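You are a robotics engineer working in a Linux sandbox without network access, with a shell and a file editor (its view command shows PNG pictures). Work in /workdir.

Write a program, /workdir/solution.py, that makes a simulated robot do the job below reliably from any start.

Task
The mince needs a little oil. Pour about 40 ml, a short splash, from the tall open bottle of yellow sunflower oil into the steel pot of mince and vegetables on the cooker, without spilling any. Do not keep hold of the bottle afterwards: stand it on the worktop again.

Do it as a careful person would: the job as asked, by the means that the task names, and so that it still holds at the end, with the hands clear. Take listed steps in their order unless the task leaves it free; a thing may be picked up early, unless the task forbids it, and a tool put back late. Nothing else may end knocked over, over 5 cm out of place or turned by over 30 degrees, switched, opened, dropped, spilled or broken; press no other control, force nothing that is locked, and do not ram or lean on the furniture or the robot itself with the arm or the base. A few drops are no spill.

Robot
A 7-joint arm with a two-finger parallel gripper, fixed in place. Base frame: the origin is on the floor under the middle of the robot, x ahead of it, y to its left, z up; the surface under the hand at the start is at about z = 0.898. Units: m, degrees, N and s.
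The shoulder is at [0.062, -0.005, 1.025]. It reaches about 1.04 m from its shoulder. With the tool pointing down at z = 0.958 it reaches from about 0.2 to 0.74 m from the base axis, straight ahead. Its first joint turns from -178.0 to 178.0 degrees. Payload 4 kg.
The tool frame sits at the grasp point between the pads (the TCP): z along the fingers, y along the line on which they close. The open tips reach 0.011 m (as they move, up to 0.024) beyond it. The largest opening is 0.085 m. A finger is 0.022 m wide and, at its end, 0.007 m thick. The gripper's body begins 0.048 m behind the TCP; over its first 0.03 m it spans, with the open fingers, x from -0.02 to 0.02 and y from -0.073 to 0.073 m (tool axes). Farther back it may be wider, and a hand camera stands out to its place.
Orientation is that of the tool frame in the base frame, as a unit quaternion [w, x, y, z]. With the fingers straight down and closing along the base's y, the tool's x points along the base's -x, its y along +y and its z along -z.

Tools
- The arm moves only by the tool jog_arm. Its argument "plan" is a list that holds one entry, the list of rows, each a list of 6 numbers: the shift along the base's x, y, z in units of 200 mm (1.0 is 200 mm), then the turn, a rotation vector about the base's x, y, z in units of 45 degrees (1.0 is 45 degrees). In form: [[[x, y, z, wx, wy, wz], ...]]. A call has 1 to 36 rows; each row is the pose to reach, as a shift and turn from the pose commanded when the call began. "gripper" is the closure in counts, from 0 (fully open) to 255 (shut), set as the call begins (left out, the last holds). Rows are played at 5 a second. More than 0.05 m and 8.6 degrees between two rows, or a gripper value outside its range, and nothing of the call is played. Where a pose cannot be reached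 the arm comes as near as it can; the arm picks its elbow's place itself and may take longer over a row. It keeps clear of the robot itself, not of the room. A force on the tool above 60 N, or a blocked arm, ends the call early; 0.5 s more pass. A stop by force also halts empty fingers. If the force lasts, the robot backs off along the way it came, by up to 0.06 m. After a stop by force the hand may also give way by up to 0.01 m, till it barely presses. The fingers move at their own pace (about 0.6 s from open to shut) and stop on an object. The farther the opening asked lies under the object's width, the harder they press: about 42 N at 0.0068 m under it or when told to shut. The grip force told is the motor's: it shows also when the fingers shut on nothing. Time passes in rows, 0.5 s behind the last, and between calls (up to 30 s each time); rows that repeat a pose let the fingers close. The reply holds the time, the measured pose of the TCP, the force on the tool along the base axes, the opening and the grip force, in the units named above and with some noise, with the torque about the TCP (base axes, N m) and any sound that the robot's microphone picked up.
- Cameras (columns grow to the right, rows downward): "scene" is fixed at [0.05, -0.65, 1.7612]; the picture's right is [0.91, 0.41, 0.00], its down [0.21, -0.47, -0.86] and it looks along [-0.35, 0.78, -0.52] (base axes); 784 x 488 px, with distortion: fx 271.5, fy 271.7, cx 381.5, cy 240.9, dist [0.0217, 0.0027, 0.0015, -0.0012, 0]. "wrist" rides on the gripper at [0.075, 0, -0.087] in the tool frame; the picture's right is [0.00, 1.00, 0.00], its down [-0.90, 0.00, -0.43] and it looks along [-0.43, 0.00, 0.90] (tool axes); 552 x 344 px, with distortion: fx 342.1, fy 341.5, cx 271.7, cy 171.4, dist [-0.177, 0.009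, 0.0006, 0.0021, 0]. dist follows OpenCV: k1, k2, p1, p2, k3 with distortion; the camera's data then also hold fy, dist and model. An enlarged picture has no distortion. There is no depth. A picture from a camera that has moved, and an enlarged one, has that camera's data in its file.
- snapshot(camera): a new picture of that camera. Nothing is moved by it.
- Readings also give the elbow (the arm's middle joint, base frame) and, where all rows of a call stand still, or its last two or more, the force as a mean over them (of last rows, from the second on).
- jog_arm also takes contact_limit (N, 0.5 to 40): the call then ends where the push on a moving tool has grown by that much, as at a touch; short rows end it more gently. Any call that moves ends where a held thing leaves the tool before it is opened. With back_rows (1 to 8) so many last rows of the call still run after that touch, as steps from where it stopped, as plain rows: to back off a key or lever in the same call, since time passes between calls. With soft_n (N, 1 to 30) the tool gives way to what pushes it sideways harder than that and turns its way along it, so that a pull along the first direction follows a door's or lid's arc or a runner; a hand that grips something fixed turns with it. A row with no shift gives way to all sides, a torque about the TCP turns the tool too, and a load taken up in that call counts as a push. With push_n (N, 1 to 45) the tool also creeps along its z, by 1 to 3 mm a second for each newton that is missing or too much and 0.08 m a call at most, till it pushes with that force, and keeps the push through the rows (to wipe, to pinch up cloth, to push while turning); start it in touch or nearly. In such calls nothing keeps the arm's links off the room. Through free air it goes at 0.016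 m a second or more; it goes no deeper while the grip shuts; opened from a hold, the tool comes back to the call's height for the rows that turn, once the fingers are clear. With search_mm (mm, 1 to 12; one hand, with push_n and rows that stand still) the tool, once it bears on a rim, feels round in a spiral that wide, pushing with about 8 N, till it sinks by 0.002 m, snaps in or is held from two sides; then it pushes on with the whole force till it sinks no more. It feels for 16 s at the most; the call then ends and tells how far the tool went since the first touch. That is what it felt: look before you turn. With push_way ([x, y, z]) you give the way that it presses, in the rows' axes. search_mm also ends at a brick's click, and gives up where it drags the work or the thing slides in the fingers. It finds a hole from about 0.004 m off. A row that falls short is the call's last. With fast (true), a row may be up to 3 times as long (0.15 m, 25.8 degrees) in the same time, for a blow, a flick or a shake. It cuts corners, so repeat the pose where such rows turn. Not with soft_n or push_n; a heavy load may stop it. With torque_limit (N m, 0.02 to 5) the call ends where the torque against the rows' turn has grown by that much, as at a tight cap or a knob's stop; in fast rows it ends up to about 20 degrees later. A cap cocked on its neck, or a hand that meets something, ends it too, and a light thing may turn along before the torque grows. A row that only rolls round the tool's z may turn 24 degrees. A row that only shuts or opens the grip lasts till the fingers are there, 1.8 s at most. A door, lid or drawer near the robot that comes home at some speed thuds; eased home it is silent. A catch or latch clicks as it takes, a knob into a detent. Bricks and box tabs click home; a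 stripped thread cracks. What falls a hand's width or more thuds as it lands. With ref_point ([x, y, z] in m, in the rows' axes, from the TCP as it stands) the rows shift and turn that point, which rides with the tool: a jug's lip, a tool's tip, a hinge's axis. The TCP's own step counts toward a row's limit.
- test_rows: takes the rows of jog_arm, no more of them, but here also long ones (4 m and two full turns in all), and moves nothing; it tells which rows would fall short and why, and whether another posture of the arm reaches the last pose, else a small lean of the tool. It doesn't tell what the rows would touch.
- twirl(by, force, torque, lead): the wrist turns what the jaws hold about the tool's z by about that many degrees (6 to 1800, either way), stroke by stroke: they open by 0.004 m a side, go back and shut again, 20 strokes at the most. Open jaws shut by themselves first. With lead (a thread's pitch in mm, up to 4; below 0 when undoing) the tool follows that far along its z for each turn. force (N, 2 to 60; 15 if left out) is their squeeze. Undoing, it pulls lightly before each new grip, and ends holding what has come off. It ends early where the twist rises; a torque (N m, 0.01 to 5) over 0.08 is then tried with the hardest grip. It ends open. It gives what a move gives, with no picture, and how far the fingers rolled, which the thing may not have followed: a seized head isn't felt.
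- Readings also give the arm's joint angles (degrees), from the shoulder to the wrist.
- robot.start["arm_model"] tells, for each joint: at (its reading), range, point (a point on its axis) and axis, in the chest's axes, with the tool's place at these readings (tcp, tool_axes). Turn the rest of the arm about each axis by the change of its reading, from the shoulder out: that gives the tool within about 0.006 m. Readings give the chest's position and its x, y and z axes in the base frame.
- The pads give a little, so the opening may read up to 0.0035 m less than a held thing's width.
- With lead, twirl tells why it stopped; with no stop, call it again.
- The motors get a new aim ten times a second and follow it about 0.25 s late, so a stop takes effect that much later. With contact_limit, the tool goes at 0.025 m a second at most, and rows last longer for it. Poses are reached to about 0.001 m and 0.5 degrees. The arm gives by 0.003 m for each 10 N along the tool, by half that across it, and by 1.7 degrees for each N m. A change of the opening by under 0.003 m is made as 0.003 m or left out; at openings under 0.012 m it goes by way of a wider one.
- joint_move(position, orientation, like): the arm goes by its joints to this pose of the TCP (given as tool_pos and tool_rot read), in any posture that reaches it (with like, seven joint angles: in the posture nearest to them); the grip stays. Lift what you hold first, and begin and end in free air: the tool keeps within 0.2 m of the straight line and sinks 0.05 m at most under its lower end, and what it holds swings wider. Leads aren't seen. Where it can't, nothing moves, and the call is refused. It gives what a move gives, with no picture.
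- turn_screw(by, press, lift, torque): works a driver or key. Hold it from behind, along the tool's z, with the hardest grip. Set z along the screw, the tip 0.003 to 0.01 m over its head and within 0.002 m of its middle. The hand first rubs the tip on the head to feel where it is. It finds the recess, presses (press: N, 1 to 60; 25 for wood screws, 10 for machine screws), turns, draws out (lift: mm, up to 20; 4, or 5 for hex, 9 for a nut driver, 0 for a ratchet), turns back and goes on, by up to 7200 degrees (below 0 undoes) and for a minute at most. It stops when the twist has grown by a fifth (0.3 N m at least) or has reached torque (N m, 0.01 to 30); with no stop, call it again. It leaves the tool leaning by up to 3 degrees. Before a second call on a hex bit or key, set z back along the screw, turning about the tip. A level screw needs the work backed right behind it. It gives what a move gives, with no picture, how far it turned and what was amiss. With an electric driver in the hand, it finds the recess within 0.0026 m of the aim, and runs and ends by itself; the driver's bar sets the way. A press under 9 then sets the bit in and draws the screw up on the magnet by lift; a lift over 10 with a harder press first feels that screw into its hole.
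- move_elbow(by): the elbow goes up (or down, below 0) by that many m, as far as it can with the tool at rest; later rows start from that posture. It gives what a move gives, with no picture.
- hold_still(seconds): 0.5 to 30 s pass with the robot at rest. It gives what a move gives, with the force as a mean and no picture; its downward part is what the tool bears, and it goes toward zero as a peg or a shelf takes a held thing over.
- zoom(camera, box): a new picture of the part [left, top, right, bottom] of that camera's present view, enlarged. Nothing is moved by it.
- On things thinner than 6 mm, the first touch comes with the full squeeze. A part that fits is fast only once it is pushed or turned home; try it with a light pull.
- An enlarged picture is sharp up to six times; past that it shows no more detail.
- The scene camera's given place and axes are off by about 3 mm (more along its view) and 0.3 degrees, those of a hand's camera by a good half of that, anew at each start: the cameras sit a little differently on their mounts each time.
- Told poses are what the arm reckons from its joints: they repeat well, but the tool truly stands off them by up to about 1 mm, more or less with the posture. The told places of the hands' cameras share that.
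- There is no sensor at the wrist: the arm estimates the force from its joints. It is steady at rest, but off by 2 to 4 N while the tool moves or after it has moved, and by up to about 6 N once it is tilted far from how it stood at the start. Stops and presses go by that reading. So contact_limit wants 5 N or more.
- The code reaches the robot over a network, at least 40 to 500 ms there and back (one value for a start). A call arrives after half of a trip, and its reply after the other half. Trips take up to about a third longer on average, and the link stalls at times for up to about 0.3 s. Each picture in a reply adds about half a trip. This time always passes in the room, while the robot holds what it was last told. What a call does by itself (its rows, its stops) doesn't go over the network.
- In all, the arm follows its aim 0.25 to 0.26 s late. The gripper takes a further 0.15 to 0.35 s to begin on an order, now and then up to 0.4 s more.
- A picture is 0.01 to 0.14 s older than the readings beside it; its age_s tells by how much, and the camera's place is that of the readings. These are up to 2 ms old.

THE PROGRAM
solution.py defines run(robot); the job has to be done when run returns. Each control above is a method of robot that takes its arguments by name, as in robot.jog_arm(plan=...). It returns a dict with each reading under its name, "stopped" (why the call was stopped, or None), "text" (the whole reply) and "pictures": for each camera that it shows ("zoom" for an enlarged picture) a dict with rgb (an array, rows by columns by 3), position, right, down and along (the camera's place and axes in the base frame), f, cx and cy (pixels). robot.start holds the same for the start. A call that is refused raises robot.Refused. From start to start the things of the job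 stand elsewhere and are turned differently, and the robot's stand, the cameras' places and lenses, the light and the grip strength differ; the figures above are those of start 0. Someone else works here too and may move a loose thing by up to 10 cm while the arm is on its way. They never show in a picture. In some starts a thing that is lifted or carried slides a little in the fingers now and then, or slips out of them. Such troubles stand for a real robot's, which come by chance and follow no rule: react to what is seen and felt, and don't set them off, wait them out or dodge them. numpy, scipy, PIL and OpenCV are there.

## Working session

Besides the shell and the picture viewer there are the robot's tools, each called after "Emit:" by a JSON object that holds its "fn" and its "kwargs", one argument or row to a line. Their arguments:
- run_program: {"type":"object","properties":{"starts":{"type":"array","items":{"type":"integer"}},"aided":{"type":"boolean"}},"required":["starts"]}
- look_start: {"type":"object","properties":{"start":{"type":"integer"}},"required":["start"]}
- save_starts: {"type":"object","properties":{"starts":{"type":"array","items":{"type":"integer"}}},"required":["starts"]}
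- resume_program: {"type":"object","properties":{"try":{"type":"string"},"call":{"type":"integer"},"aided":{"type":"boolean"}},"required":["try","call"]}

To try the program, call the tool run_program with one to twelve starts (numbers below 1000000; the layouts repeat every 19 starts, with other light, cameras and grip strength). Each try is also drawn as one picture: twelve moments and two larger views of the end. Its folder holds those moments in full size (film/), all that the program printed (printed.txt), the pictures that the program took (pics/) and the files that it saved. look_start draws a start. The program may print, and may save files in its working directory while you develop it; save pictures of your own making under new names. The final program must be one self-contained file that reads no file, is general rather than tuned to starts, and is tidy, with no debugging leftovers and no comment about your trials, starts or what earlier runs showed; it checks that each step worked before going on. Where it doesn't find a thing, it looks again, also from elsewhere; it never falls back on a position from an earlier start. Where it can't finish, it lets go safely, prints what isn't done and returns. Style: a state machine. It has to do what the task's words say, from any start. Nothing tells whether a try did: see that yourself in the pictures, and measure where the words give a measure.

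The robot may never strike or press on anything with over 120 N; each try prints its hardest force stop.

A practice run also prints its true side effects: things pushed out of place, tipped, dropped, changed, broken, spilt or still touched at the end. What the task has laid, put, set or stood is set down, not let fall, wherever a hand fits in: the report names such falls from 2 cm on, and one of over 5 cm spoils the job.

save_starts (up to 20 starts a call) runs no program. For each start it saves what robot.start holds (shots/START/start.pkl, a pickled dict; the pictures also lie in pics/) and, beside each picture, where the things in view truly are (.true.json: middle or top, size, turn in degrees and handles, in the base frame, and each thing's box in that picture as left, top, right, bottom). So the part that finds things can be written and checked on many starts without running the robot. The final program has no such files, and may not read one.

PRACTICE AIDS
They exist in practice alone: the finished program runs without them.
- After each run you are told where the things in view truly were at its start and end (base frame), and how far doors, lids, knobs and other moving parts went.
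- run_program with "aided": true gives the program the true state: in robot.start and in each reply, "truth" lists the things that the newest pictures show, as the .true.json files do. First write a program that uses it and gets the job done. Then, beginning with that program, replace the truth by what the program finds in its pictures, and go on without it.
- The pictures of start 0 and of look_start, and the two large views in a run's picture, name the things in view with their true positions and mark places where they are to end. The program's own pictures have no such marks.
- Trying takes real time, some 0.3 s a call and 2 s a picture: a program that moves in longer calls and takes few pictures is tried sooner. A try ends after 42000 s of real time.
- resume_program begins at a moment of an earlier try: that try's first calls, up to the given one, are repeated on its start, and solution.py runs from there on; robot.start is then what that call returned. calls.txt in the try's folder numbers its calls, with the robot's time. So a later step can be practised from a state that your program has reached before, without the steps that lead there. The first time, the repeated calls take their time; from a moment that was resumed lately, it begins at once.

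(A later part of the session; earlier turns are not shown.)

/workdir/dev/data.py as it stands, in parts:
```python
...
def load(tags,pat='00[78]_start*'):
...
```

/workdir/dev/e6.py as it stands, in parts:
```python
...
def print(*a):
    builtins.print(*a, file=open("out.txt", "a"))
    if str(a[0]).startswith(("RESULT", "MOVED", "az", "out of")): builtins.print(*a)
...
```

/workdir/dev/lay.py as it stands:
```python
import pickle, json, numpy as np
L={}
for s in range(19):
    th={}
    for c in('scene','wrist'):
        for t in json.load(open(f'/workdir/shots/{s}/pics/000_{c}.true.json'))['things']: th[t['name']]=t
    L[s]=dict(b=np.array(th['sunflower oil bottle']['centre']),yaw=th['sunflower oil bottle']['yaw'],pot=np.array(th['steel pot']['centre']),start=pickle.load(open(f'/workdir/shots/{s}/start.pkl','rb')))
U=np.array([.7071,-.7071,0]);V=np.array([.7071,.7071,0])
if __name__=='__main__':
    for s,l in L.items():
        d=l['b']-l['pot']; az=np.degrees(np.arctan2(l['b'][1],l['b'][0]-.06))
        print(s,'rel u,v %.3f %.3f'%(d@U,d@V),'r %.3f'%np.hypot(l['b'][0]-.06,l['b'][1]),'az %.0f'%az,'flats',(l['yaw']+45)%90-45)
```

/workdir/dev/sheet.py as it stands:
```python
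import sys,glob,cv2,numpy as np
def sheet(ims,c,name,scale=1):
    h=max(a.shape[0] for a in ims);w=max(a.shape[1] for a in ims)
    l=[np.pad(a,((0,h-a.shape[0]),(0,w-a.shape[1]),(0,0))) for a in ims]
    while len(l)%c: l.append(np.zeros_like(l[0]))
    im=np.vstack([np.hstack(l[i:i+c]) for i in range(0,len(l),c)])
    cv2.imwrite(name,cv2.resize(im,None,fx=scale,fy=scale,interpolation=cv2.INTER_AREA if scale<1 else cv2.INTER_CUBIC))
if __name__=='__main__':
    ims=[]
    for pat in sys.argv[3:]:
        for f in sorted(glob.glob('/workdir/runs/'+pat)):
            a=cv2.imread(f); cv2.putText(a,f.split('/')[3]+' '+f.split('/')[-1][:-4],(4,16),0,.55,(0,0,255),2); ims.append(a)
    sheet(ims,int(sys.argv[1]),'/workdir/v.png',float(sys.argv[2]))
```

```bash
cd /workdir/dev; cat vis.py
```

```text
class Picture:
    """A camera picture with its colour maps and its projection, in the base frame or in a given one."""

    def __init__(self, data, origin=np.zeros(3), axes=np.eye(3)):
        self.data = data
        self.position = (np.asarray(data["position"], float) - origin) @ axes
        self.axes = np.array([data["right"], data["down"], data["along"]], float) @ axes
        rgb = np.asarray(data["rgb"], np.float32)
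        self.height, self.width = rgb.shape[:2]
        high, low = rgb.max(2), rgb.min(2)
        grey = (high - low < 0.25 * high) & (high > 60) & (high < 245)
        if grey.sum() > 200:
            cast = rgb[grey].mean(0)
            rgb = rgb * (cast.mean() / cast)
        self.rgb = cv2.GaussianBlur(rgb, (0, 0), 0.7)
        red, green, blue = cv2.split(self.rgb)
        self.bright = (red + green + blue) / 3
        self.chroma = np.minimum(red, green) - blue
        self.saturation = self.chroma / (np.maximum(red, green) + 10)

    def project(self, points):
        """Pixels of base-frame points; points behind or far beside the camera land outside the picture."""
        local = (np.asarray(points, float) - self.position) @ self.axes.T
        depth = np.maximum(local[..., 2], 1e-3)
        x, y = local[..., 0] / depth, local[..., 1] / depth
        k1, k2, p1, p2, k3 = self.data.get("dist", np.zeros(5))
        r2 = x * x + y * y
        near = np.minimum(r2, 1.8)
        gain = 1 + near * (k1 + near * (k2 + near * k3))
        u = x * gain + 2 * p1 * x * y + p2 * (r2 + 2 * x * x)
        v = y * gain + p1 * (r2 + 2 * y * y) + 2 * p2 * x * y
        f = self.data["f"]
        return np.stack([self.data["cx"] + f * u, self.data["cy"] + self.data.get("fy", f) * v], -1)

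    def inside(self, pixels, margin=1):
        return ((pixels >= margin) & (pixels <= np.array([self.width, self.height]) - 1 - margin)).all(-1)

    @staticmethod
    def sample(layer, pixels):
        return map_coordinates(layer, [pixels[..., 1], pixels[..., 0]], order=1, mode="nearest")


def wall(angle, height):
    """Points on the bottle's wall in its own frame: origin at the foot, x through the label's front."""
    angle, height = np.broadcast_arrays(np.radians(angle), height)
    c, s = np.cos(angle), np.sin(angle)
    radius = HALF_WIDTH / (np.abs(c) ** SQUARENESS + np.abs(s) ** SQUARENESS) ** (1 / SQUARENESS)
    return np.stack([radius * c, radius * s, height], -1)


def wall_normal(points):
    normal = np.sign(points) * np.abs(points / HALF_WIDTH) ** (SQUARENESS - 1) * [1, 1, 0]
    return normal / np.linalg.norm(normal, axis=-1, keepdims=True)


def on_panel(angle):
    angle = np.abs(wrap(angle))
    return (angle > PANEL_FROM) & (angle < PANEL_TO)


def facing(points, eye):
    ray = eye - points
    return (wall_normal(points) * ray).sum(-1) / np.linalg.norm(ray * [1, 1, 0], axis=-1)


def seen_inside(points, eye, margin=0.002):
    """Whether the line of sight to points on the far wall clears the label's near top edge."""
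    share = (LABEL_TOP + margin - points[..., 2]) / np.maximum(eye[2] - points[..., 2], 1e-6)
    crossing = points + share[..., None] * (eye - points)
    within = (np.abs(crossing[..., :2] / HALF_WIDTH) ** SQUARENESS).sum(-1) < 1
    return (facing(points, eye) < -0.3) & (within | (points[..., 2] >= LABEL_TOP))


def label_edges(eye, oil_level):
    """Visible edges of the label's yellow: points, a point further along each edge, one on its yellow side."""
    ring = np.arange(-180.0, 180.0, 4.0)
    panel = ring[on_panel(ring - 4) & on_panel(ring + 4)]
    side = np.arange(PANEL_LOW + 0.004, PANEL_TOP - 0.003, 0.003)
    parts = [(ring, LABEL_TOP, 0, -1), (ring, LABEL_LOW, 0, 1), (panel, PANEL_TOP, 0, 1), (panel, PANEL_LOW, 0, -1)]
    parts += [(a, side, s, 0) for a, s in ((PANEL_FROM, -1), (PANEL_TO, 1), (-PANEL_FROM, 1), (-PANEL_TO, -1))]
    rows = np.vstack([np.column_stack(np.broadcast_arrays(*part)) for part in parts])
    points = wall(rows[:, 0], rows[:, 1])
    rows = rows[(facing(points, eye) > 0.3) | (seen_inside(points, eye) & (points[:, 2] > oil_level + 0.002))]
    fine = np.arange(-180.0, 180.0, 0.5)
    front = facing(wall(fine, 0.0), eye) > 0
    for i in np.flatnonzero(front != np.roll(front, 1)):
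        if not on_panel(fine[i]):
            rows = np.vstack([rows, np.column_stack(np.broadcast_arrays(fine[i], side, 20 if front[i] else -20, 0))])
    angle, height, across, up = rows.T
    return (wall(angle, height), wall(angle + np.abs(up), height + 0.001 * (up == 0)),
            wall(angle + across, height + 0.001 * up))


class Pose:
    """Where the bottle is: the middle of its foot, its axes, and its scale along the frame's y where it is gripped."""

    def __init__(self, foot, axes, squeeze=1.0):
        self.foot, self.axes, self.squeeze = np.asarray(foot, float), axes, squeeze
        self.shape = axes * [[1], [squeeze], [1]]

    def place(self, points):
        return points @ self.shape.T + self.foot

    def local(self, point):
        return np.linalg.solve(self.shape, point - self.foot)

    def changed(self, shift, rotation=np.zeros(3), squeeze=0.0):
        """Shifted, and turned by a rotation vector (degrees) about the middle of the label."""
        axes = Rot.from_rotvec(np.radians(rotation)).as_matrix() @ self.axes
        foot = self.foot + shift + (self.axes - axes)[:, 2] * (LABEL_LOW + LABEL_TOP) / 2
        return Pose(foot, axes, self.squeeze + squeeze)

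    @property
    def yaw(self):
        return bearing(self.axes[:, 0])


def match_edges(picture, pose, reach, oil_level):
    """Looks across each model edge for the rise in yellow: model points, edge pixels, normals, strengths."""
    points, along, yellow = label_edges(pose.local(picture.position), oil_level)
    pixels = picture.project(pose.place(points))
    tangent = picture.project(pose.place(along)) - pixels
    normal = tangent[:, ::-1] * [1, -1] / (np.linalg.norm(tangent, axis=1, keepdims=True) + 1e-9)
    normal *= np.sign(((picture.project(pose.place(yellow)) - pixels) * normal).sum(1))[:, None]
    keep = picture.inside(pixels, 3)
    points, pixels, normal = points[keep], pixels[keep], normal[keep]
    offsets = np.arange(-reach - 1.5, reach + 1.6, 0.5)
    probes = pixels[:, None] + offsets[:, None] * normal[:, None]
    profile = sum(picture.sample(picture.chroma, probes + shift * normal[:, None, ::-1] * [1, -1])
                  for shift in (-1, 0, 1)) / 3
    rise = profile[:, 4:] - profile[:, :-4]
    offsets = offsets[2:-2]
    best = 1 + np.argmax((rise * np.exp(-0.5 * (offsets / reach) ** 2))[:, 1:-1], 1)
    before, peak, after = (rise[np.arange(len(best)), best + k] for k in (-1, 0, 1))
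    shift = offsets[best] + 0.25 * np.clip((after - before) / np.maximum(2 * peak - before - after, 1e-3), -2, 2)
    return points, pixels + shift[:, None] * normal, normal, peak


def fit_label(picture, guess, spread, reaches, oil_level=0.11):
    """Refines the bottle's pose on the label's edges. Returns it with the share of edges that agree."""

    def moved(step):
        step = step * spread
        return guess.changed(step[:3], step[3:6], step[6])

    step = np.zeros(7)
    for reach in reaches:
        points, found, normal, strength = match_edges(picture, moved(step), reach, oil_level)
        if len(points) < 20:
            return guess, 0.0
        weight = np.sqrt(np.clip(strength / 20, 0, 1))

        def misses(step):
            return ((picture.project(moved(step).place(points)) - found) * normal).sum(1)

        def residuals(step):
            miss = misses(step)
            return np.r_[weight * miss / (1 + (miss / (0.3 * reach)) ** 2) ** 0.35, step]

        step = least_squares(residuals, step, max_nfev=15).x
    return moved(step), float(np.mean((np.abs(misses(step)) < 1.2) & (strength > 6)))


def ring_scores(picture, feet):
    """How clearly the label's top and bottom rims show for a bottle standing at each of these places."""
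    toward = np.degrees(np.arctan2(*(picture.position - feet)[:, 1::-1].T))
    near = np.arange(-60.0, 61.0, 15.0)

    def rim(angles, height, up):
        angles = np.radians(toward[:, None] + angles)
        ring = feet[:, None] + np.stack(np.broadcast_arrays(0.043 * np.cos(angles), 0.043 * np.sin(angles), height), -1)
        pixels = picture.project(ring)
        across = picture.project(ring + UP * up) - pixels
        on = np.max([picture.sample(picture.chroma, pixels + k * across) for k in (0, 1, 2)], 0)
        off = np.min([picture.sample(picture.chroma, pixels - k * across) for k in (1, 3)], 0)
        return (np.clip((on - off) / 30, 0, 1) * picture.inside(pixels)).mean(1)

    return (rim(near, LABEL_TOP, -0.002) + rim(near + 180, LABEL_TOP, -0.002) + rim(near, LABEL_LOW, 0.002)) / 3


def edge_scores(picture, pose, shifts):
    """How well the label's edges match the picture for each shift of this pose."""
    points, _, yellow = label_edges(pose.local(picture.position), 0.115)
    across = yellow - points
    across *= 0.002 / np.linalg.norm(across, axis=1, keepdims=True)
    inner, outer = (picture.project(pose.place(points + side * across)[::2] + shifts[:, None]) for side in (1, -1))
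    rise = np.clip((picture.sample(picture.chroma, inner) - picture.sample(picture.chroma, outer)) / 25, -0.5, 1)
    visible = picture.inside(inner) & picture.inside(outer)
    return (rise * visible).sum(1) / (visible.sum(1) + 10)


def find_bottle(picture, centre, reach):
    """The pose of the bottle standing on the worktop within reach of centre, or None."""
    feet = grid(centre, reach, 0.005)
    feet = feet[picture.inside(picture.project(feet + UP * LABEL_TOP))]
    if len(feet) == 0:
        return None
    scores = ring_scores(picture, feet)
    shifts = grid((0, 0), 0.012, 0.003, 0.0)
    best_score, best = 0.0, None
    for _ in range(8):
        spot = feet[scores.argmax()]
        if scores.max() < 0.2 or best_score > 0.6:
            break
        scores[np.abs(feet - spot).max(1) < 0.018] = 0
        for yaw in np.arange(0, 360, 7.5):
            match = edge_scores(picture, Pose(spot, turn(UP, yaw)), shifts)
            if match.max() > best_score:
                best_score, best = match.max(), Pose(spot + shifts[match.argmax()], turn(UP, yaw))
    if best is None:
        return None
    scale = picture.data["f"] / np.linalg.norm(best.foot + UP * LABEL_TOP - picture.position)
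    reaches = [max(2, round(scale * metres)) for metres in (0.005, 0.003, 0.002, 0)]
    pose, share = fit_label(picture, best, STANDING, reaches)
    find_bottle.share = (round(best_score,2), round(share,2))
    return pose if share > 0.5 else None


def track_held(picture, expected, oil_level):
    """The bottle's pose in the tool frame, where it may have slid from the expected one, or None."""
    down, ahead = np.meshgrid(np.arange(-0.01, 0.055, 0.002), np.arange(-0.012, 0.0121, 0.003))
    shifts = np.column_stack([-down.ravel(), np.zeros(down.size), ahead.ravel()])
    starts = []
    for yaw in (-10, -5, 0, 5, 10):
        for pitch in (-4, 0, 4):
            pose = expected.changed(0, (yaw, pitch, 0))
            match = edge_scores(picture, pose, shifts)
            starts.append((match.max(), pose.changed(shifts[match.argmax()])))
    starts.sort(key=lambda start: -start[0])
    fits = [fit_label(picture, pose, HELD, (8, 5, 3, 2, 2), oil_level) for _, pose in starts[:3]]
    pose, share = max(fits, key=lambda fit: fit[1])
    track_held.share = starts[0][0], share
    return pose if share > 0.5 else None


def read_level(picture, pose, up):
    """Height of the oil on the bottle's axis, read off the far wall inside the label, or None."""
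    eye = pose.local(picture.position)
    normal = pose.shape.T @ up
    levels = np.arange(LABEL_TOP + 0.006, 0.045, -0.0002)
    angles = wrap(bearing(-eye) + np.arange(-72.0, 72.1, 1.0))
    points = wall(angles, levels[:, None])
    points[..., 2] -= points[..., :2] @ normal[:2] / normal[2]
    pixels = picture.project(pose.place(points))
    height = points[..., 2]
    seen = seen_inside(points, eye, 0.001) & picture.inside(pixels) & (height < LABEL_TOP - 0.001)
    for first, last, low, top in PRINTED:
        seen &= ~((angles > first) & (angles < last) & (height > low) & (height < top))
    red, green = (picture.sample(picture.rgb[..., i], pixels) + 5 for i in range(2))
    warmth = np.log(red) + 2 * np.log(red / green)

    def drop(span):
        usable = seen & np.roll(seen, span, 0) & np.roll(seen, -span, 0)
        fall = np.clip(np.roll(warmth, span, 0) - np.roll(warmth, -span, 0), -0.1, 0.3)
        return (fall * usable).sum(1) / (usable.sum(1) + 8)

    sharp = drop(4)
    score = np.minimum(sharp, drop(9) + 0.03)
    read_level.dbg = levels, score
    best = score.argmax()
    if score[best] < 0.1:
        return None
    around = slice(max(best - 7, 0), best + 8)
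    weight = np.maximum(sharp[around] - 0.6 * sharp[around].max(), 0)
    return float(levels[around] @ weight / weight.sum())


def bottle_mask(picture, pose):
    """The pixels that the held bottle covers."""
    outline = picture.project(pose.place(wall(np.arange(0.0, 360.0, 10.0), np.arange(0.08, 0.2, 0.01)[:, None])))
    hull = cv2.convexHull(np.clip(outline, -2000, 2000).reshape(-1, 2).astype(np.int32))
    return cv2.fillConvexPoly(np.zeros((picture.height, picture.width), np.uint8), hull, 1) > 0


def find_pot(picture, centre, reach, hidden=None):
    """The middle of the pot's rim, found as a circle of its size that is brown inside and not outside, or None."""
    red, _, blue = cv2.split(picture.rgb)
    brown = np.clip(((red - blue) / (3 * picture.bright + 20) - 0.03) / 0.07, 0, 1)
    known = np.ones_like(brown) if hidden is None else 1 - hidden.astype(np.float32)
    ring = np.array([heading(angle) for angle in range(0, 360, 10)]) * POT_RADIUS

    def scores(centres, band):
        pixels = picture.project(centres[:, None, None] + ring * np.reshape([0.5, 1 - band, 1 + band], (3, 1, 1)))
        seen = picture.inside(pixels) & (picture.sample(known, pixels) > 0.5)
        core, inner, outer = np.moveaxis(picture.sample(brown, pixels), 1, 0)
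        edge = seen[:, 1] & seen[:, 2]
        filled = (core * seen[:, 0]).sum(1) / (seen[:, 0].sum(1) + 1)
        return filled * ((inner - outer) * edge).sum(1) / np.maximum(edge.sum(1), 0.6 * len(ring))

    centres = grid(centre, reach, 0.012, RIM_Z)
    centres = grid(centres[scores(centres, 0.2).argmax()], 0.03, 0.003, RIM_Z)
    match = scores(centres, 0.2) + scores(centres, 0.1)
    find_pot.score = match.max() / 2
    if match.max() / 2 < 0.65:
        return None
    weight = np.maximum(match - 0.95 * match.max(), 0)
    return weight @ centres / weight.sum()


def finger_midline(picture):
    """Where the picture, in the tool frame, puts the middle between the open fingers' light top faces."""
    step = 0.0001
    across = np.arange(0.034, 0.060, step)
    middles = []
    for side in (-1, 1):
        y, z = np.meshgrid(side * across, np.arange(-0.018, -0.003, 0.001))
        profile = picture.sample(picture.bright, picture.project(np.stack([np.full_like(y, 0.011), y, z], -1))).mean(0)
        rise = np.gradient(uniform_filter1d(profile, 7))
        strip = np.minimum(rise[:-54], -rise[54:])
        middles.append(side * (across[strip.argmax()] + 27 * step))
    return float(np.mean(middles)) if abs(middles[1] - middles[0] - 0.094) < 0.006 else 0.0
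```

```bash
cd /workdir; python3 - <<'E'
import json
s=json.load(open('runs/010_start0/scan.json'))
print(s[0]); print(s[-1]); print(s[10])
E
cat dev/x1.py; cat runs/009_start13/out.txt | cut -c1-220
```

```text
[0.33, 0, {'stopped': None, 'text': 'would fall short: row 2, 3, 4, 5 (row 2: joint 1, 4 at its end (1 is at the shoulder); short by 0.107 m and 15.0 degrees; no clear posture reaches the last pose from here; it does with the tool turned by [-6.0, 20.0, -21.0] degrees about the base axes)', 'would fall short': 'row 2, 3, 4, 5 (row 2: joint 1, 4 at its end (1 is at the shoulder); short by 0.107 m and 15.0 degrees; no clear posture reaches the last pose from here; it does with the tool turned by [-6.0, 20.0, -21.0] degrees about the base axes)', 'truth': [{'name': 'sunflower oil bottle', 'centre': [0.511, -0.051, 1.056], 'size': [0.08, 0.08, 0.273], 'yaw': -2.0, 'tilt': 0, 'foot_top_z': [0.92, 1.193]}, {'name': 'steel pot', 'centre': [0.613, 0.524, 0.991], 'size': [0.341, 0.278, 0.107], 'yaw': -105.0, 'tilt': 0, 'foot_top_z': [0.938, 1.045], 'handles': [[0.57, 0.366, 1.021], [0.655, 0.682, 1.021]]}]}]
[0.78, 100, {'stopped': None, 'text': 'would fall short: row 1, 2, 3, 4, 5 (row 1: joint 4 at its end (1 is at the shoulder); short by 0.212 m and 29.0 degrees; no clear posture reaches the last pose from here)', 'would fall short': 'row 1, 2, 3, 4, 5 (row 1: joint 4 at its end (1 is at the shoulder); short by 0.212 m and 29.0 degrees; no clear posture reaches the last pose from here)', 'truth': [{'name': 'sunflower oil bottle', 'centre': [0.511, -0.051, 1.056], 'size': [0.08, 0.08, 0.273], 'yaw': -2.0, 'tilt': 0, 'foot_top_z': [0.92, 1.193]}, {'name': 'steel pot', 'centre': [0.613, 0.524, 0.991], 'size': [0.341, 0.278, 0.107], 'yaw': -105.0, 'tilt': 0, 'foot_top_z':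 [0.938, 1.045], 'handles': [[0.57, 0.366, 1.021], [0.655, 0.682, 1.021]]}]}]
[0.33, 50, {'stopped': None, 'text': 'every row is in reach', 'every row is in reach': '', 'truth': [{'name': 'sunflower oil bottle', 'centre': [0.511, -0.051, 1.056], 'size': [0.08, 0.08, 0.273], 'yaw': -2.0, 'tilt': 0, 'foot_top_z': [0.92, 1.193]}, {'name': 'steel pot', 'centre': [0.613, 0.524, 0.991], 'size': [0.341, 0.278, 0.107], 'yaw': -105.0, 'tilt': 0, 'foot_top_z': [0.938, 1.045], 'handles': [[0.57, 0.366, 1.021], [0.655, 0.682, 1.021]]}]}]

def run(robot):
    import json
    job = Job(robot); a = job.arm
    job.rise()
    def sw(pos, R, like):
        t = _log[-1]["t"]
        try: a.swing(np.array(pos), R, like); print("ok %.1f" % (_log[-1]["t"] - t), end="; "); return True
        except Exception as e: print("REF", end="; "); return False
    for azimuth, pitch in ((0, 67), (35, 62), (-20, 62), (10, 78), (0, 67)):
        position = SHOULDER + heading(azimuth + 15) * 0.2 + UP * 1.37
        print("move", azimuth, a.move(position, hand_axes(azimuth, pitch, False)), _log[-1]["q"])
        sw([0.5, -0.15, 1.37], hand_axes(35, 20), SIDE_POSTURE)
        sw([0.4, 0.05, 1.37], hand_axes(0, 70, False), [10, 10, 0, 50, 0, 100, 160]); print()
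    sw([0.5, -0.15, 1.37], hand_axes(35, 20), SIDE_POSTURE)
    out = []
    for r, azb in ((.33, 15), (.36, 10), (.41, 0), (.46, -15), (.52, -5), (.58, -15), (.65, -15), (.72, -15), (.78, -15)):
        line = ""
        for d in range(0, 101, 5):
            az = azb + d; c = SHOULDER + heading(azb) * r; rows = []
            for back, z, pitch in (*STATIONS, (0, 1.02, 0), (0, 1.17, 0)):
                p = c - heading(az) * back + UP * z
                rows.append([*((p - a.position) / .2), *(a.turn_to(hand_axes(az, pitch)) / 45)])
            t = robot.test_rows(plan=[rows]); out.append((r, d, {k: v for k, v in t.items() if k != "pictures"}))
    json.dump(out, open("scan.json", "w"))
  t 0.0 [0.2175, 0.3064, 1.2544] w 0.0851 0.0 q [68.5, 7.4, 7.5, 59.8, -1.0, 112.9, 118.5]   ([0.566, -0.03, 1.056], 162.0, 0)
    find_pot ([0.644, 0.559, 1.038], 0.95)
== survey t 0.0
  t 3.5 [0.1929, 0.2579, 1.3504] w 0.0851 0.0 q [92.4, -7.7, 21.9, 57.0, 5.3, 112.2, 112.4]   ([0.566, -0.03, 1.056], 162.0, 0)
  t 6.9 [0.2293, 0.0615, 1.3605] w 0.0851 0.0 q [37.1, -19.8, -3.8, 64.1, 15.2, 117.0, 148.5]   ([0.566, -0.03, 1.056], 162.0, 0)
    find_bottle (([0.5577, -0.0309, 0.9197], 159.9), {'share': (np.float64(0.35), 0.68)})
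    find_bottle (([0.5609, -0.0294, 0.9178], 161.7), {'share': (np.float64(0.62), 0.82)})
  t 22.0 [0.4996, -0.1499, 1.3695] w 0.0851 0.0 q [-52.1, 8.5, 6.8, 75.0, 108.7, -95.7, -94.9]   ([0.566, -0.03, 1.056], 162.0, 0)
== approach t 22.0
  t 25.2 [0.5271, -0.1335, 1.2598] w 0.0851 0.0 q [-50.2, 34.7, -7.8, 52.2, 120.2, -114.7, -81.7]   ([0.566, -0.03, 1.056], 162.0, 0)
    find_bottle (([0.5673, -0.0275, 0.9195], 161.9), {'share': (np.float64(0.4), 0.81)})
  t 29.5 [0.5298, -0.1422, 1.0702] w 0.0851 0.0 q [-56.9, 54.4, -14.3, 76.9, 119.0, -105.8, -48.8]   ([0.566, -0.03, 1.056], 162.0, 0)
    find_bottle (([0.5678, -0.0277, 0.9195], 161.8), {'share': (np.float64(0.82), 0.97)})
  t 31.8 [0.5477, -0.0892, 1.0207] w 0.0851 0.0 q [-52.8, 57.0, -14.6, 84.5, 117.7, -98.0, -40.6]   ([0.566, -0.03, 1.056], 162.0, 0)
    find_bottle (([0.568, -0.0282, 0.9198], 161.8), {'share': (np.float64(0.8), 0.96)})
    finger_midline 1.05
== grasp t 31.8
  t 33.5 [0.5483, -0.0853, 1.0194] w 0.0851 0.1 q [-52.6, 56.8, -14.7, 85.0, 117.7, -97.4, -39.6]   ([0.566, -0.03, 1.056], 162.0, 0)
  t 37.4 [0.5668, -0.0277, 1.0203] w 0.0851 0.0 q [-48.5, 55.1, -17.4, 90.4, 114.5, -90.6, -38.1]   ([0.566, -0.03, 1.056], 162.0, 0)
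    track_held (('h 100.5', [1.3, -0.1], [0.23, -0.3], 'yaw -0.1', np.float64(1.0)), [0.85, 0.99])
  t 40.1 [0.5665, -0.0277, 1.0207] w 0.0744 9.1 q [-48.6, 55.0, -17.4, 90.6, 114.5, -90.6, -38.0]   ([0.566, -0.029, 1.057], 162.0, 0)
    track_held (('h 100.3', [1.0, -0.3], [0.22, 0.08], 'yaw -0.6', np.float64(0.931)), [0.84, 0.99])
== lift t 40.1
  t 42.2 [0.5667, -0.0278, 1.0403] w 0.0744 9.2 q [-48.8, 52.9, -17.7, 90.5, 113.9, -91.3, -40.0]   ([0.566, -0.029, 1.076], 162.0, 0)
    track_held (('h 100.6', [0.8, 0.2], [0.28, 0.12], 'yaw -0.5', np.float64(0.933)), [0.84, 0.99])
  t 45.3 [0.5669, -0.0275, 1.17] w 0.0744 8.9 q [-49.7, 40.7, -19.4, 85.9, 109.6, -96.4, -55.7]   ([0.566, -0.029, 1.206], 162.0, 0)
    track_held (('h 100.8', [0.9, 0.2], [0.31, -0.01], 'yaw -0.5', np.float64(0.936)), [0.76, 0.88])
== carry t 45.3
  t 49.6 [0.7038, 0.1343, 1.2199] w 0.0744 9.0 q [-29.2, 35.3, -22.9, 86.0, 91.1, -65.6, -58.9]   ([0.703, 0.132, 1.251], 150.0, 0)
    track_held (('h 106.0', [1.3, -0.1], [0.08, -0.39], 'yaw -1.1', np.float64(0.938)), [0.69, 0.86])
    find_pot ([0.644, 0.561, 1.038], 0.86)
  t 55.3 [0.7943, 0.421, 1.1701] w 0.0744 9.2 q [10.9, 44.3, -20.2, 78.8, 34.9, -31.5, -15.8]   ([0.793, 0.419, 1.201], 134.0, 0)
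== measure t 55.3
    track_held (('h 106.3', [1.3, 0.3], [0.09, -0.47], 'yaw -1.1', np.float64(0.94)), [0.69, 0.82])
  t 57.1 [0.7936, 0.4216, 1.1695] w 0.0744 8.9 q [10.9, 44.3, -20.3, 79.1, 34.4, -31.9, -15.7]   ([0.792, 0.419, 1.2], 134.0, 1)
  t 58.3 [0.7935, 0.4218, 1.1697] w 0.0744 8.8 q [11.0, 44.3, -20.2, 79.1, 34.3, -32.0, -15.7]   ([0.792, 0.42, 1.201], 134.0, 1)
    track_held (('h 106.5', [1.2, -0.1], [0.17, -0.38], 'yaw -1.0', np.float64(0.941)), [0.71, 0.82])
    read_level (95.26, 0.2)
  t 60.6 [0.7941, 0.42, 1.1703] w 0.0744 9.0 q [8.4, 43.0, -25.0, 75.9, 43.9, -20.6, -23.0]   ([0.795, 0.421, 1.201], 135.0, 6)
  t 61.9 [0.7939, 0.4203, 1.1702] w 0.0744 8.8 q [8.5, 43.0, -24.9, 75.9, 43.8, -20.7, -23.0]   ([0.795, 0.421, 1.201], 135.0, 6)
    track_held (('h 107.2', [0.8, -0.3], [0.1, -0.47], 'yaw -1.1', np.float64(0.943)), [0.7, 0.83])
    read_level (95.84, 0.2)
== pour t 61.9
  t 70.0 [0.7921, 0.4227, 1.1218] w 0.0747 9.5 q [29.1, 46.3, 12.4, 82.4, 32.9, -46.8, 50.6]   ([0.769, 0.443, 1.125], 142.0, 84)
  t 71.2 [0.7923, 0.4224, 1.1219] w 0.0747 9.8 q [29.0, 46.3, 12.4, 82.4, 32.9, -46.8, 50.5]   ([0.77, 0.442, 1.126], 142.0, 84)
    find_pot ([0.638, 0.563, 1.038], 0.75)
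  t 75.8 [0.7925, 0.422, 1.1223] w 0.0747 10.1 q [28.9, 46.1, 12.3, 82.3, 33.3, -46.4, 50.3]   ([0.77, 0.442, 1.126], 145.0, 84)
  t 83.3 [0.7932, 0.4223, 1.1696] w 0.0744 9.4 q [11.8, 44.1, -18.8, 79.1, 34.6, -32.3, -16.6]   ([0.791, 0.42, 1.2], 135.0, 1)
== measure t 83.3
    track_held (('h 106.8', [0.9, 0.4], [0.08, -0.63], 'yaw -1.2', np.float64(0.943)), [0.67, 0.82])
  t 85.0 [0.7932, 0.4224, 1.1695] w 0.0744 8.8 q [11.8, 44.1, -18.8, 79.1, 34.6, -32.3, -16.6]   ([0.791, 0.421, 1.2], 135.0, 1)
  t 86.3 [0.7932, 0.4224, 1.1695] w 0.0744 8.4 q [11.8, 44.1, -18.8, 79.1, 34.6, -32.3, -16.6]   ([0.791, 0.421, 1.2], 135.0, 1)
    track_held (('h 106.7', [0.9, 0.3], [0.12, -0.58], 'yaw -1.0', np.float64(0.944)), [0.67, 0.82])
    read_level (89.51, 0.23)
  t 88.6 [0.7935, 0.4219, 1.1712] w 0.0744 8.6 q [9.0, 42.8, -24.2, 75.7, 44.8, -20.7, -24.6]   ([0.794, 0.422, 1.202], 135.0, 6)
  t 89.8 [0.7934, 0.4222, 1.1705] w 0.0744 8.4 q [9.0, 42.9, -24.1, 75.7, 44.8, -20.8, -24.6]   ([0.794, 0.423, 1.202], 135.0, 6)
    track_held (('h 106.5', [0.9, 0.5], [0.11, -0.7], 'yaw -1.0', np.float64(0.944)), [0.68, 0.8])
    read_level (88.93, 0.21)
  SPLASH {'before': 0.09554730767855753, 'low': 84.22299300218864, 'peak': 90.71571024402714, 'after': 0.08922249370254984, 'closure': 45, 'err': -0.264059716517707} poured 32.88903267523999
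== pour t 89.8
  t 97.8 [0.794, 0.4216, 1.1223] w 0.0747 9.4 q [29.7, 46.6, 13.8, 82.3, 32.6, -47.5, 50.7]   ([0.771, 0.442, 1.125], 140.0, 85)
  t 99.1 [0.7941, 0.4217, 1.122] w 0.0747 9.4 q [29.7, 46.6, 13.7, 82.3, 32.6, -47.5, 50.5]   ([0.771, 0.442, 1.125], 140.0, 85)
    find_pot ([0.637, 0.564, 1.038], 0.76)
  t 103.6 [0.7941, 0.4214, 1.1221] w 0.0747 9.5 q [29.5, 46.5, 13.6, 82.2, 33.0, -47.3, 50.4]   ([0.771, 0.441, 1.125], 142.0, 85)
  t 111.2 [0.7927, 0.4223, 1.1699] w 0.0744 8.6 q [12.2, 43.9, -17.8, 79.1, 35.1, -32.8, -17.7]   ([0.791, 0.42, 1.201], 135.0, 1)
== measure t 111.2
    track_held (('h 106.6', [1.3, 0.3], [0.21, -0.85], 'yaw -1.1', np.float64(0.944)), [0.68, 0.83])
  t 112.9 [0.7939, 0.4225, 1.1698] w 0.0744 9.3 q [12.2, 44.1, -17.9, 78.9, 35.2, -32.6, -17.8]   ([0.792, 0.421, 1.201], 135.0, 1)
  t 114.1 [0.7938, 0.4225, 1.17] w 0.0744 9.2 q [12.2, 44.1, -17.9, 78.9, 35.2, -32.6, -17.8]   ([0.792, 0.421, 1.201], 135.0, 1)
    track_held (('h 106.8', [1.3, 0.7], [0.17, -0.89], 'yaw -1.0', np.float64(0.945)), [0.67, 0.82])
    read_level (87.42, 0.23)
  t 116.4 [0.7952, 0.4219, 1.1709] w 0.0744 8.9 q [10.2, 42.7, -22.1, 75.7, 43.9, -21.4, -24.8]   ([0.796, 0.422, 1.202], 135.0, 5)
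  t 117.6 [0.795, 0.4223, 1.1704] w 0.0744 8.9 q [10.2, 42.7, -22.1, 75.7, 43.9, -21.4, -24.8]   ([0.796, 0.423, 1.201], 135.0, 5)
    track_held (('h 106.6', [1.2, 0.5], [0.15, -0.75], 'yaw -1.1', np.float64(0.945)), [0.68, 0.79])
    read_level (87.19, 0.21)
  SPLASH {'before': 0.08922249370254984, 'low': 84.79011468120913, 'peak': 89.85062584055923, 'after': 0.087301434175595, 'closure': 45, 'err': -0.04631167527810476} poured 42.878542215405176
== put_back t 117.6
  t 125.8 [0.5654, -0.0285, 1.1702] w 0.0744 8.9 q [-50.7, 40.5, -21.0, 85.5, 111.0, -95.5, -56.6]   ([0.565, -0.03, 1.201], 163.0, 0)
    track_held (('h 106.4', [0.9, 0.5], [0.25, -0.87], 'yaw -1.0', np.float64(0.944)), [0.76, 0.91])
  t 128.7 [0.5661, -0.0279, 1.0763] w 0.0744 8.6 q [-49.4, 48.7, -18.8, 89.7, 113.8, -92.0, -45.2]   ([0.566, -0.03, 1.107], 163.0, 1)
    track_held (('h 106.5', [0.9, 0.4], [0.13, -0.97], 'yaw -1.1', np.float64(0.944)), [0.81, 0.95])
  t 132.6 [0.5664, -0.0287, 1.0392] w 0.0744 9.0 q [-49.2, 52.5, -18.1, 90.9, 114.3, -90.4, -40.1]   ([0.566, -0.031, 1.07], 162.0, 0)
  t 135.1 [0.5665, -0.0283, 1.026] w 0.0744 9.1 q [-49.5, 54.2, -18.9, 90.4, 115.5, -89.5, -39.5] stopped in row 7: the force on the tool changed by as much as was asked; the commanded pose now lies on the row's line, as
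    track_held (('h 106.5', [0.9, 0.4], [0.2, -1.36], 'yaw -1.0', np.float64(0.944)), [0.82, 0.95])
== release t 135.1
  t 137.7 [0.5666, -0.0283, 1.0261] w 0.0851 0.0 q [-49.5, 54.2, -18.9, 90.4, 115.5, -89.6, -39.5]   ([0.566, -0.03, 1.056], 163.0, 0)
  t 142.3 [0.5286, -0.1416, 1.0277] w 0.0851 0.1 q [-57.5, 57.9, -15.0, 78.2, 121.6, -102.6, -44.4]   ([0.566, -0.03, 1.056], 163.0, 0)
    find_bottle (([0.5676, -0.028, 0.9198], 162.8), {'share': (np.float64(0.88), 0.99)})
  t 146.7 [0.529, -0.1421, 1.2602] w 0.0851 0.1 q [-52.3, 36.3, -12.3, 49.6, 122.7, -114.3, -83.7]   ([0.566, -0.03, 1.056], 163.0, 0)
```

```bash
cd /workdir; python3 - <<'E'
import json,re
s=json.load(open('runs/010_start0/scan.json'))
from collections import defaultdict
T=defaultdict(list)
for r,d,t in s:
    x=t['text']
    if x.startswith('every'): T[r].append('%d:ok'%d)
    else:
        m=re.match(r'would fall short: row ([\d, ]+) \(row (\d): (.*?); short by ([\d.]+) m and ([\d.]+)',x)
        if m: T[r].append('%d:[%s j%s %dmm %d]'%(d,m[1].replace(', ',''),''.join(re.findall(r'\d',m[3].split('(')[0])) or m[3][:20],float(m[4])*1e3,float(m[5])))
        else: T[r].append('%d:?%s'%(d,x[:80]))
for r in T: print(r,' '.join(T[r]));print()
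E
python3 dev/lay.py 2>/dev/null | head -40; cat runs/009_start0/out.txt | cut -c1-200
```

```text
0.33 0:[2345 j14 107mm 15] 5:[2345 j4 107mm 15] 10:[2345 j4 104mm 14] 15:[2345 j4 89mm 11] 20:[2345 j4 82mm 11] 25:[2345 j4 55mm 7] 30:[2345 j4 20mm 3] 35:[345 j4 36mm 0] 40:[45 j4 33mm 0] 45:ok 50:ok 55:ok 60:ok 65:ok 70:ok 75:ok 80:ok 85:ok 90:ok 95:ok 100:ok

0.36 0:[2345 j4 113mm 15] 5:[2345 j4 113mm 15] 10:[2345 j4 109mm 15] 15:[2345 j4 95mm 12] 20:[2345 j4 82mm 11] 25:[2345 j4 60mm 8] 30:[2345 j4 24mm 3] 35:[345 j4 26mm 0] 40:ok 45:ok 50:ok 55:ok 60:ok 65:ok 70:ok 75:ok 80:ok 85:ok 90:ok 95:ok 100:[1 j56 9mm 5]

0.41 0:[2345 j4 116mm 16] 5:[2345 j4 116mm 16] 10:[2345 j46 107mm 15] 15:[2345 j4 100mm 14] 20:[2345 j4 83mm 11] 25:[2345 j4 60mm 8] 30:[2345 j4 23mm 3] 35:ok 40:ok 45:ok 50:ok 55:ok 60:ok 65:ok 70:ok 75:ok 80:ok 85:ok 90:ok 95:[1 j56 3mm 2] 100:[1 j56 13mm 9]

0.46 0:[2345 j4 112mm 15] 5:[2345 j46 109mm 15] 10:[2345 j4 104mm 14] 15:[2345 j4 94mm 12] 20:[2345 j4 73mm 9] 25:[2345 j4 48mm 6] 30:ok 35:ok 40:ok 45:ok 50:ok 55:ok 60:ok 65:ok 70:ok 75:ok 80:ok 85:ok 90:ok 95:[1 j6 20mm 7] 100:[12 j6 34mm 12]

0.52 0:[2345 j4 99mm 13] 5:[2345 j4 96mm 12] 10:[2345 j4 89mm 11] 15:[2345 j4 73mm 9] 20:[234 j4 55mm 7] 25:ok 30:ok 35:ok 40:ok 45:ok 50:ok 55:ok 60:ok 65:ok 70:ok 75:ok 80:ok 85:ok 90:[1 j6 20mm 8] 95:[12 j6 35mm 14] 100:[12 j6 49mm 21]

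0.58 0:[234 j4 75mm 10] 5:[234 j4 71mm 9] 10:[234 j4 60mm 8] 15:[23 j4 45mm 6] 20:ok 25:ok 30:ok 35:ok 40:ok 45:ok 50:ok 55:ok 60:ok 65:ok 70:ok 75:ok 80:[1 j6 9mm 2] 85:[12 j6 32mm 7] 90:[12 j6 52mm 12] 95:[123 j6 67mm 16] 100:[123 j6 80mm 21]

0.65 0:[2 j4 17mm 2] 5:[2 j4 11mm 1] 10:ok 15:ok 20:ok 25:ok 30:ok 35:ok 40:ok 45:ok 50:ok 55:ok 60:ok 65:ok 70:ok 75:[1 j46 26mm 3] 80:[12 j46 49mm 7] 85:[12 j46 68mm 11] 90:[1234 j6 88mm 15] 95:[12345 j6 103mm 20] 100:[12345 j6 118mm 24]

0.72 0:ok 5:ok 10:ok 15:ok 20:ok 25:ok 30:ok 35:ok 40:ok 45:ok 50:ok 55:ok 60:ok 65:[1 j4 22mm 2] 70:[12 j4 51mm 4] 75:[12 j4 76mm 7] 80:[12345 j4 99mm 11] 85:[12345 j4 118mm 15] 90:[12345 j4 134mm 19] 95:[12345 j46 150mm 23] 100:[12345 j46 165mm 28]

0.78 0:ok 5:ok 10:ok 15:ok 20:ok 25:ok 30:ok 35:ok 40:ok 45:ok 50:ok 55:[1 j4 5mm 0] 60:[1 j4 43mm 2] 65:[12 j4 74mm 4] 70:[1235 j4 100mm 7] 75:[12345 j4 124mm 10] 80:[12345 j4 145mm 14] 85:[12345 j4 164mm 17] 90:[12345 j4 182mm 21] 95:[12345 j4 198mm 26] 100:[12345 j4 212mm 29]

0 rel u,v 0.334 -0.479 r 0.454 az -6 flats -2.0
1 rel u,v 0.250 -0.389 r 0.432 az 14 flats -5.0
2 rel u,v 0.342 -0.446 r 0.448 az -9 flats 13.0
3 rel u,v 0.397 -0.486 r 0.459 az -8 flats -24.0
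4 rel u,v 0.417 -0.417 r 0.486 az -8 flats 21.0
5 rel u,v 0.368 -0.466 r 0.413 az 1 flats 5.0
6 rel u,v 0.516 -0.379 r 0.659 az -10 flats -33.0
7 rel u,v 0.525 -0.438 r 0.580 az -5 flats 5.0
8 rel u,v 0.448 -0.480 r 0.533 az -7 flats 19.0
9 rel u,v 0.523 -0.387 r 0.660 az -10 flats -31.0
10 rel u,v 0.455 -0.467 r 0.517 az -10 flats 10.0
11 rel u,v 0.588 -0.389 r 0.714 az -14 flats -44.0
12 rel u,v 0.308 -0.319 r 0.566 az 16 flats -27.0
13 rel u,v 0.358 -0.474 r 0.507 az -3 flats -18.0
14 rel u,v 0.228 -0.458 r 0.362 az 12 flats -32.0
15 rel u,v 0.550 -0.481 r 0.591 az -17 flats 14.0
16 rel u,v 0.556 -0.461 r 0.606 az -15 flats 16.0
17 rel u,v 0.342 -0.404 r 0.509 az -0 flats 10.0
18 rel u,v 0.437 -0.485 r 0.492 az -11 flats -37.0
  t 0.0 [0.3858, 0.2018, 1.2551] w 0.0853 0.0 q [24.3, 13.8, -11.2, 51.9, 2.9, 114.5, 146.0]   ([0.511, -0.051, 1.056], -2.0, 0)
    find_pot ([0.616, 0.513, 1.038], 0.66)
== survey t 0.0
  t 2.6 [0.3061, 0.1523, 1.3498] w 0.0853 0.1 q [19.4, -6.4, -8.8, 56.4, -2.1, 111.8, 150.7]   ([0.511, -0.051, 1.056], -2.0, 0)
== withdraw t 2.6
```

```bash
cd /workdir; ls shots | tr '\n' ' '; python3 - <<'E'
import pickle,glob,os
for s in sorted(map(int,os.listdir('shots')))[:19]:
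    d=pickle.load(open(f'shots/{s}/start.pkl','rb')); print(s,d['tool_pos'],d['tool_rot'],d['joint angles'],d['width'])
E
```

```text
0 1 10 11 12 13 14 15 16 17 18 2 3 4 5 6 7 8 9 0 [0.3858, 0.2018, 1.2551] [0.0, -0.001, 1.0, 0.0] [24.3, 13.8, -11.2, 51.9, 2.9, 114.5, 146.0] 0.0853
1 [0.0809, 0.3671, 1.255] [0.0, -0.001, 1.0, 0.0] [81.1, 11.2, -7.8, 55.1, 1.7, 113.7, 92.0] 0.0851
2 [0.3572, 0.1172, 1.2545] [0.0, -0.001, 1.0, -0.001] [6.1, 4.6, -17.5, 63.2, 1.6, 112.4, 157.1] 0.0852
3 [0.2767, 0.2547, 1.2548] [0.0, 0.0, 1.0, 0.0] [56.0, 5.9, 8.0, 61.5, -0.9, 112.7, 131.6] 0.0852
4 [0.2754, 0.3761, 1.2537] [0.002, 0.0, 1.0, 0.002] [60.1, 21.4, 0.1, 40.8, 0.0, 117.5, 120.0] 0.0851
5 [0.3253, 0.3249, 1.2547] [0.0, 0.0, 1.0, 0.0] [52.3, 19.2, 3.4, 43.9, -1.3, 116.9, 130.3] 0.0851
6 [0.3724, 0.0567, 1.2551] [0.002, 0.0, 1.0, 0.0] [121.9, -17.6, 82.1, 65.7, 19.5, 115.2, 148.4] 0.0853
7 [0.279, 0.2523, 1.2541] [0.0, -0.001, 1.0, -0.001] [54.9, 5.8, 7.3, 61.7, -0.7, 112.6, 132.2] 0.0853
8 [0.3702, -0.0656, 1.2551] [0.001, -0.001, 1.0, -0.001] [51.3, 5.2, 73.6, 65.6, -5.4, 112.7, -159.8] 0.0853
9 [0.3664, 0.0853, 1.2553] [0.001, 0.0, 1.0, 0.001] [126.1, -14.5, 87.2, 65.6, 15.9, 114.2, 147.7] 0.0852
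10 [0.3742, 0.0378, 1.255] [0.001, -0.001, 1.0, 0.001] [121.6, -22.2, 76.1, 65.7, 24.5, 117.5, 145.4] 0.0851
11 [0.2883, 0.2416, 1.255] [0.0, 0.0, 1.0, 0.0] [47.1, 5.7, 0.9, 61.7, -0.1, 112.6, 133.8] 0.0852
12 [0.3687, -0.0744, 1.2549] [0.0, -0.001, 1.0, 0.0] [42.3, 4.2, 63.9, 65.5, -4.1, 112.6, -160.1] 0.0853
13 [0.2175, 0.3064, 1.2544] [0.0, 0.0, 1.0, -0.001] [68.5, 7.4, 7.5, 59.8, -1.0, 112.9, 118.5] 0.0851
14 [0.1736, 0.3334, 1.2556] [0.0, 0.001, 1.0, 0.001] [71.4, 8.6, 0.7, 58.2, -0.1, 113.1, 109.1] 0.0853
15 [0.3747, -0.0348, 1.2552] [0.001, -0.001, 1.0, -0.001] [54.8, 4.5, 70.1, 65.7, -4.6, 112.6, -166.5] 0.0852
16 [0.3256, 0.3245, 1.2551] [0.0, 0.0, 1.0, 0.001] [52.2, 19.2, 3.4, 43.8, -1.3, 116.9, 130.4] 0.0852
17 [0.3762, 0.0083, 1.2548] [0.0, 0.0, 1.0, 0.001] [115.5, -21.3, 77.4, 65.8, 23.4, 117.0, 152.1] 0.0853
18 [0.2768, 0.3667, 1.2542] [-0.001, -0.002, 1.0, 0.0] [63.6, 20.3, 8.9, 42.5, -3.6, 117.4, 123.3] 0.0853
```

View /workdir/start0/pics/000_scene.png

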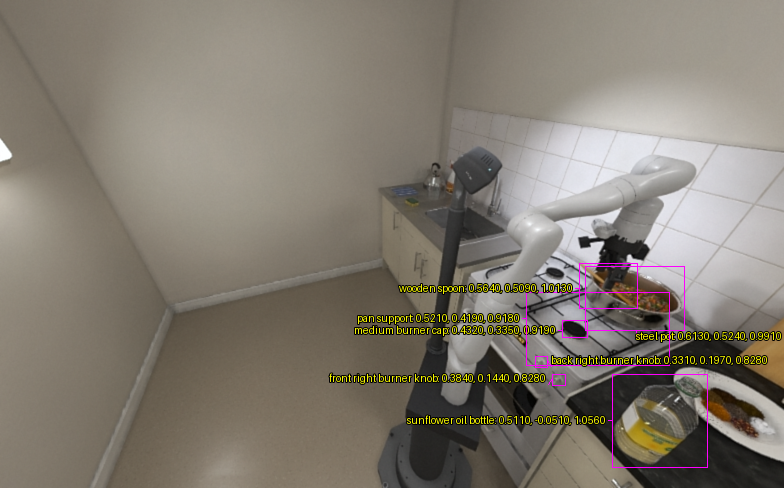

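```bash
cd /workdir; cat dev/lay.py; python3 - <<'E'
import json,glob,math,numpy as np
names={}
for s in range(19):
    th={}
    for f in glob.glob(f'shots/{s}/pics/*.true.json')+glob.glob(f'runs/00[78]_start{s}/log.json'):
        d=json.load(open(f))
        def walk(o):
            if isinstance(o,dict):
                if 'name' in o and ('centre' in o or 'middle' in o): th.setdefault(o['name'],o)
                else:
                    for v in o.values(): walk(v)
            elif isinstance(o,list):
                for v in o: walk(v)
        walk(d)
    b=th.get('sunflower oil bottle')
    print(s,b and b['centre'], [(n,t['centre'],t['size']) for n,t in th.items() if n!='sunflower oil bottle' and t['centre'][1]<0.15 and t['centre'][2]>0.9])
E
```

```text
import pickle, json, numpy as np
L={}
for s in range(19):
    th={}
    for c in('scene','wrist'):
        for t in json.load(open(f'/workdir/shots/{s}/pics/000_{c}.true.json'))['things']: th[t['name']]=t
    L[s]=dict(b=np.array(th['sunflower oil bottle']['centre']),yaw=th['sunflower oil bottle']['yaw'],pot=np.array(th['steel pot']['centre']),start=pickle.load(open(f'/workdir/shots/{s}/start.pkl','rb')))
U=np.array([.7071,-.7071,0]);V=np.array([.7071,.7071,0])
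if __name__=='__main__':
    for s,l in L.items():
        d=l['b']-l['pot']; az=np.degrees(np.arctan2(l['b'][1],l['b'][0]-.06))
        print(s,'rel u,v %.3f %.3f'%(d@U,d@V),'r %.3f'%np.hypot(l['b'][0]-.06,l['b'][1]),'az %.0f'%az,'flats',(l['yaw']+45)%90-45)
0 [0.511, -0.051, 1.056] []
1 [0.479, 0.107, 1.056] []
2 [0.503, -0.069, 1.056] []
3 [0.514, -0.066, 1.056] []
4 [0.542, -0.066, 1.056] []
5 [0.473, 0.005, 1.056] []
6 [0.71, -0.109, 1.056] []
7 [0.638, -0.051, 1.056] []
8 [0.59, -0.061, 1.056] []
9 [0.709, -0.119, 1.056] []
10 [0.569, -0.093, 1.056] []
11 [0.754, -0.167, 1.056] []
12 [0.605, 0.152, 1.056] []
13 [0.566, -0.03, 1.056] []
14 [0.414, 0.074, 1.056] []
15 [0.626, -0.17, 1.056] []
16 [0.644, -0.16, 1.056] []
17 [0.569, -0.003, 1.056] []
18 [0.543, -0.093, 1.056] []
```

```bash
cd /workdir; python3 - <<'E'
import json,glob,math,numpy as np
for s in range(19):
    th={}
    for f in glob.glob(f'shots/{s}/pics/*.true.json')+glob.glob(f'runs/0*_start{s}/*.json'):
        d=json.load(open(f))
        def walk(o):
            if isinstance(o,dict):
                if 'name' in o and ('centre' in o or 'middle' in o): th.setdefault(o['name'],o)
                else:
                    for v in o.values(): walk(v)
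            elif isinstance(o,list):
                for v in o: walk(v)
        walk(d)
    print(s, [(n[:12],t['centre']) for n,t in th.items() if 'knob' not in n and 'burner' not in n and 'support' not in n and 'spoon' not in n])
E
ls runs/007_start*/ | head -40
```

```text
0 [('sunflower oi', [0.511, -0.051, 1.056]), ('steel pot', [0.613, 0.524, 0.991])]
1 [('sunflower oi', [0.479, 0.107, 1.056]), ('steel pot', [0.577, 0.559, 0.991])]
2 [('sunflower oi', [0.503, -0.069, 1.056]), ('steel pot', [0.577, 0.488, 0.991])]
3 [('sunflower oi', [0.514, -0.066, 1.056]), ('steel pot', [0.577, 0.559, 0.991])]
4 [('sunflower oi', [0.542, -0.066, 1.056]), ('steel pot', [0.542, 0.524, 0.991])]
5 [('sunflower oi', [0.473, 0.005, 1.056]), ('steel pot', [0.542, 0.595, 0.991])]
6 [('sunflower oi', [0.71, -0.109, 1.056]), ('steel pot', [0.613, 0.524, 0.991])]
7 [('sunflower oi', [0.638, -0.051, 1.056]), ('steel pot', [0.577, 0.63, 0.991])]
8 [('sunflower oi', [0.59, -0.061, 1.056]), ('steel pot', [0.613, 0.595, 0.991])]
9 [('sunflower oi', [0.709, -0.119, 1.056]), ('steel pot', [0.613, 0.524, 0.991])]
10 [('sunflower oi', [0.569, -0.093, 1.056]), ('steel pot', [0.577, 0.559, 0.991])]
11 [('sunflower oi', [0.754, -0.167, 1.056]), ('steel pot', [0.613, 0.524, 0.991])]
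12 [('sunflower oi', [0.605, 0.152, 1.056]), ('steel pot', [0.613, 0.595, 0.991])]
13 [('sunflower oi', [0.566, -0.03, 1.056]), ('steel pot', [0.648, 0.559, 0.991])]
14 [('sunflower oi', [0.414, 0.074, 1.056]), ('steel pot', [0.577, 0.559, 0.991])]
15 [('sunflower oi', [0.626, -0.17, 1.056]), ('steel pot', [0.577, 0.559, 0.991])]
16 [('sunflower oi', [0.644, -0.16, 1.056]), ('steel pot', [0.577, 0.559, 0.991])]
17 [('sunflower oi', [0.569, -0.003, 1.056]), ('steel pot', [0.613, 0.524, 0.991])]
18 [('sunflower oi', [0.543, -0.093, 1.056]), ('steel pot', [0.577, 0.559, 0.991])]
runs/007_start0/:
calls.txt
film
film.png
log.json
pics
printed.txt
s_00_survey.png
s_01_surveyzoom.png
s_02_ready.png
s_03_scene_ready.png
s_04_above.png
s_05_standoff.png
s_06_near.png
s_07_gripped.png
s_08_lifted.png
s_09_scene_lifted.png
s_10_atpot.png
s_11_scene_atpot.png
s_12_tilted.png
s_13_scene_tilted.png
s_14_after.png
s_15_over.png
s_16_open.png
s_17_end.png
shots.json
solution.py

runs/007_start1/:
calls.txt
film
film.png
log.json
pics
printed.txt
s_00_survey.png
s_01_surveyzoom.png
s_02_ready.png
s_03_scene_ready.png
s_04_above.png
```

```bash
cd /workdir/dev; python3 sheet.py 4 0.75 '00[78]_start*/s_02_ready.png'; ls ../runs
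```

```text
002_start7
003_start11
004_start11
005_start11
006_start11
007_start0
007_start1
007_start14
008_start0
008_start1
008_start10
008_start12
008_start14
008_start2
008_start3
008_start4
008_start5
008_start6
008_start8
008_start9
009_start0
009_start13
009_start15
010_start0
```

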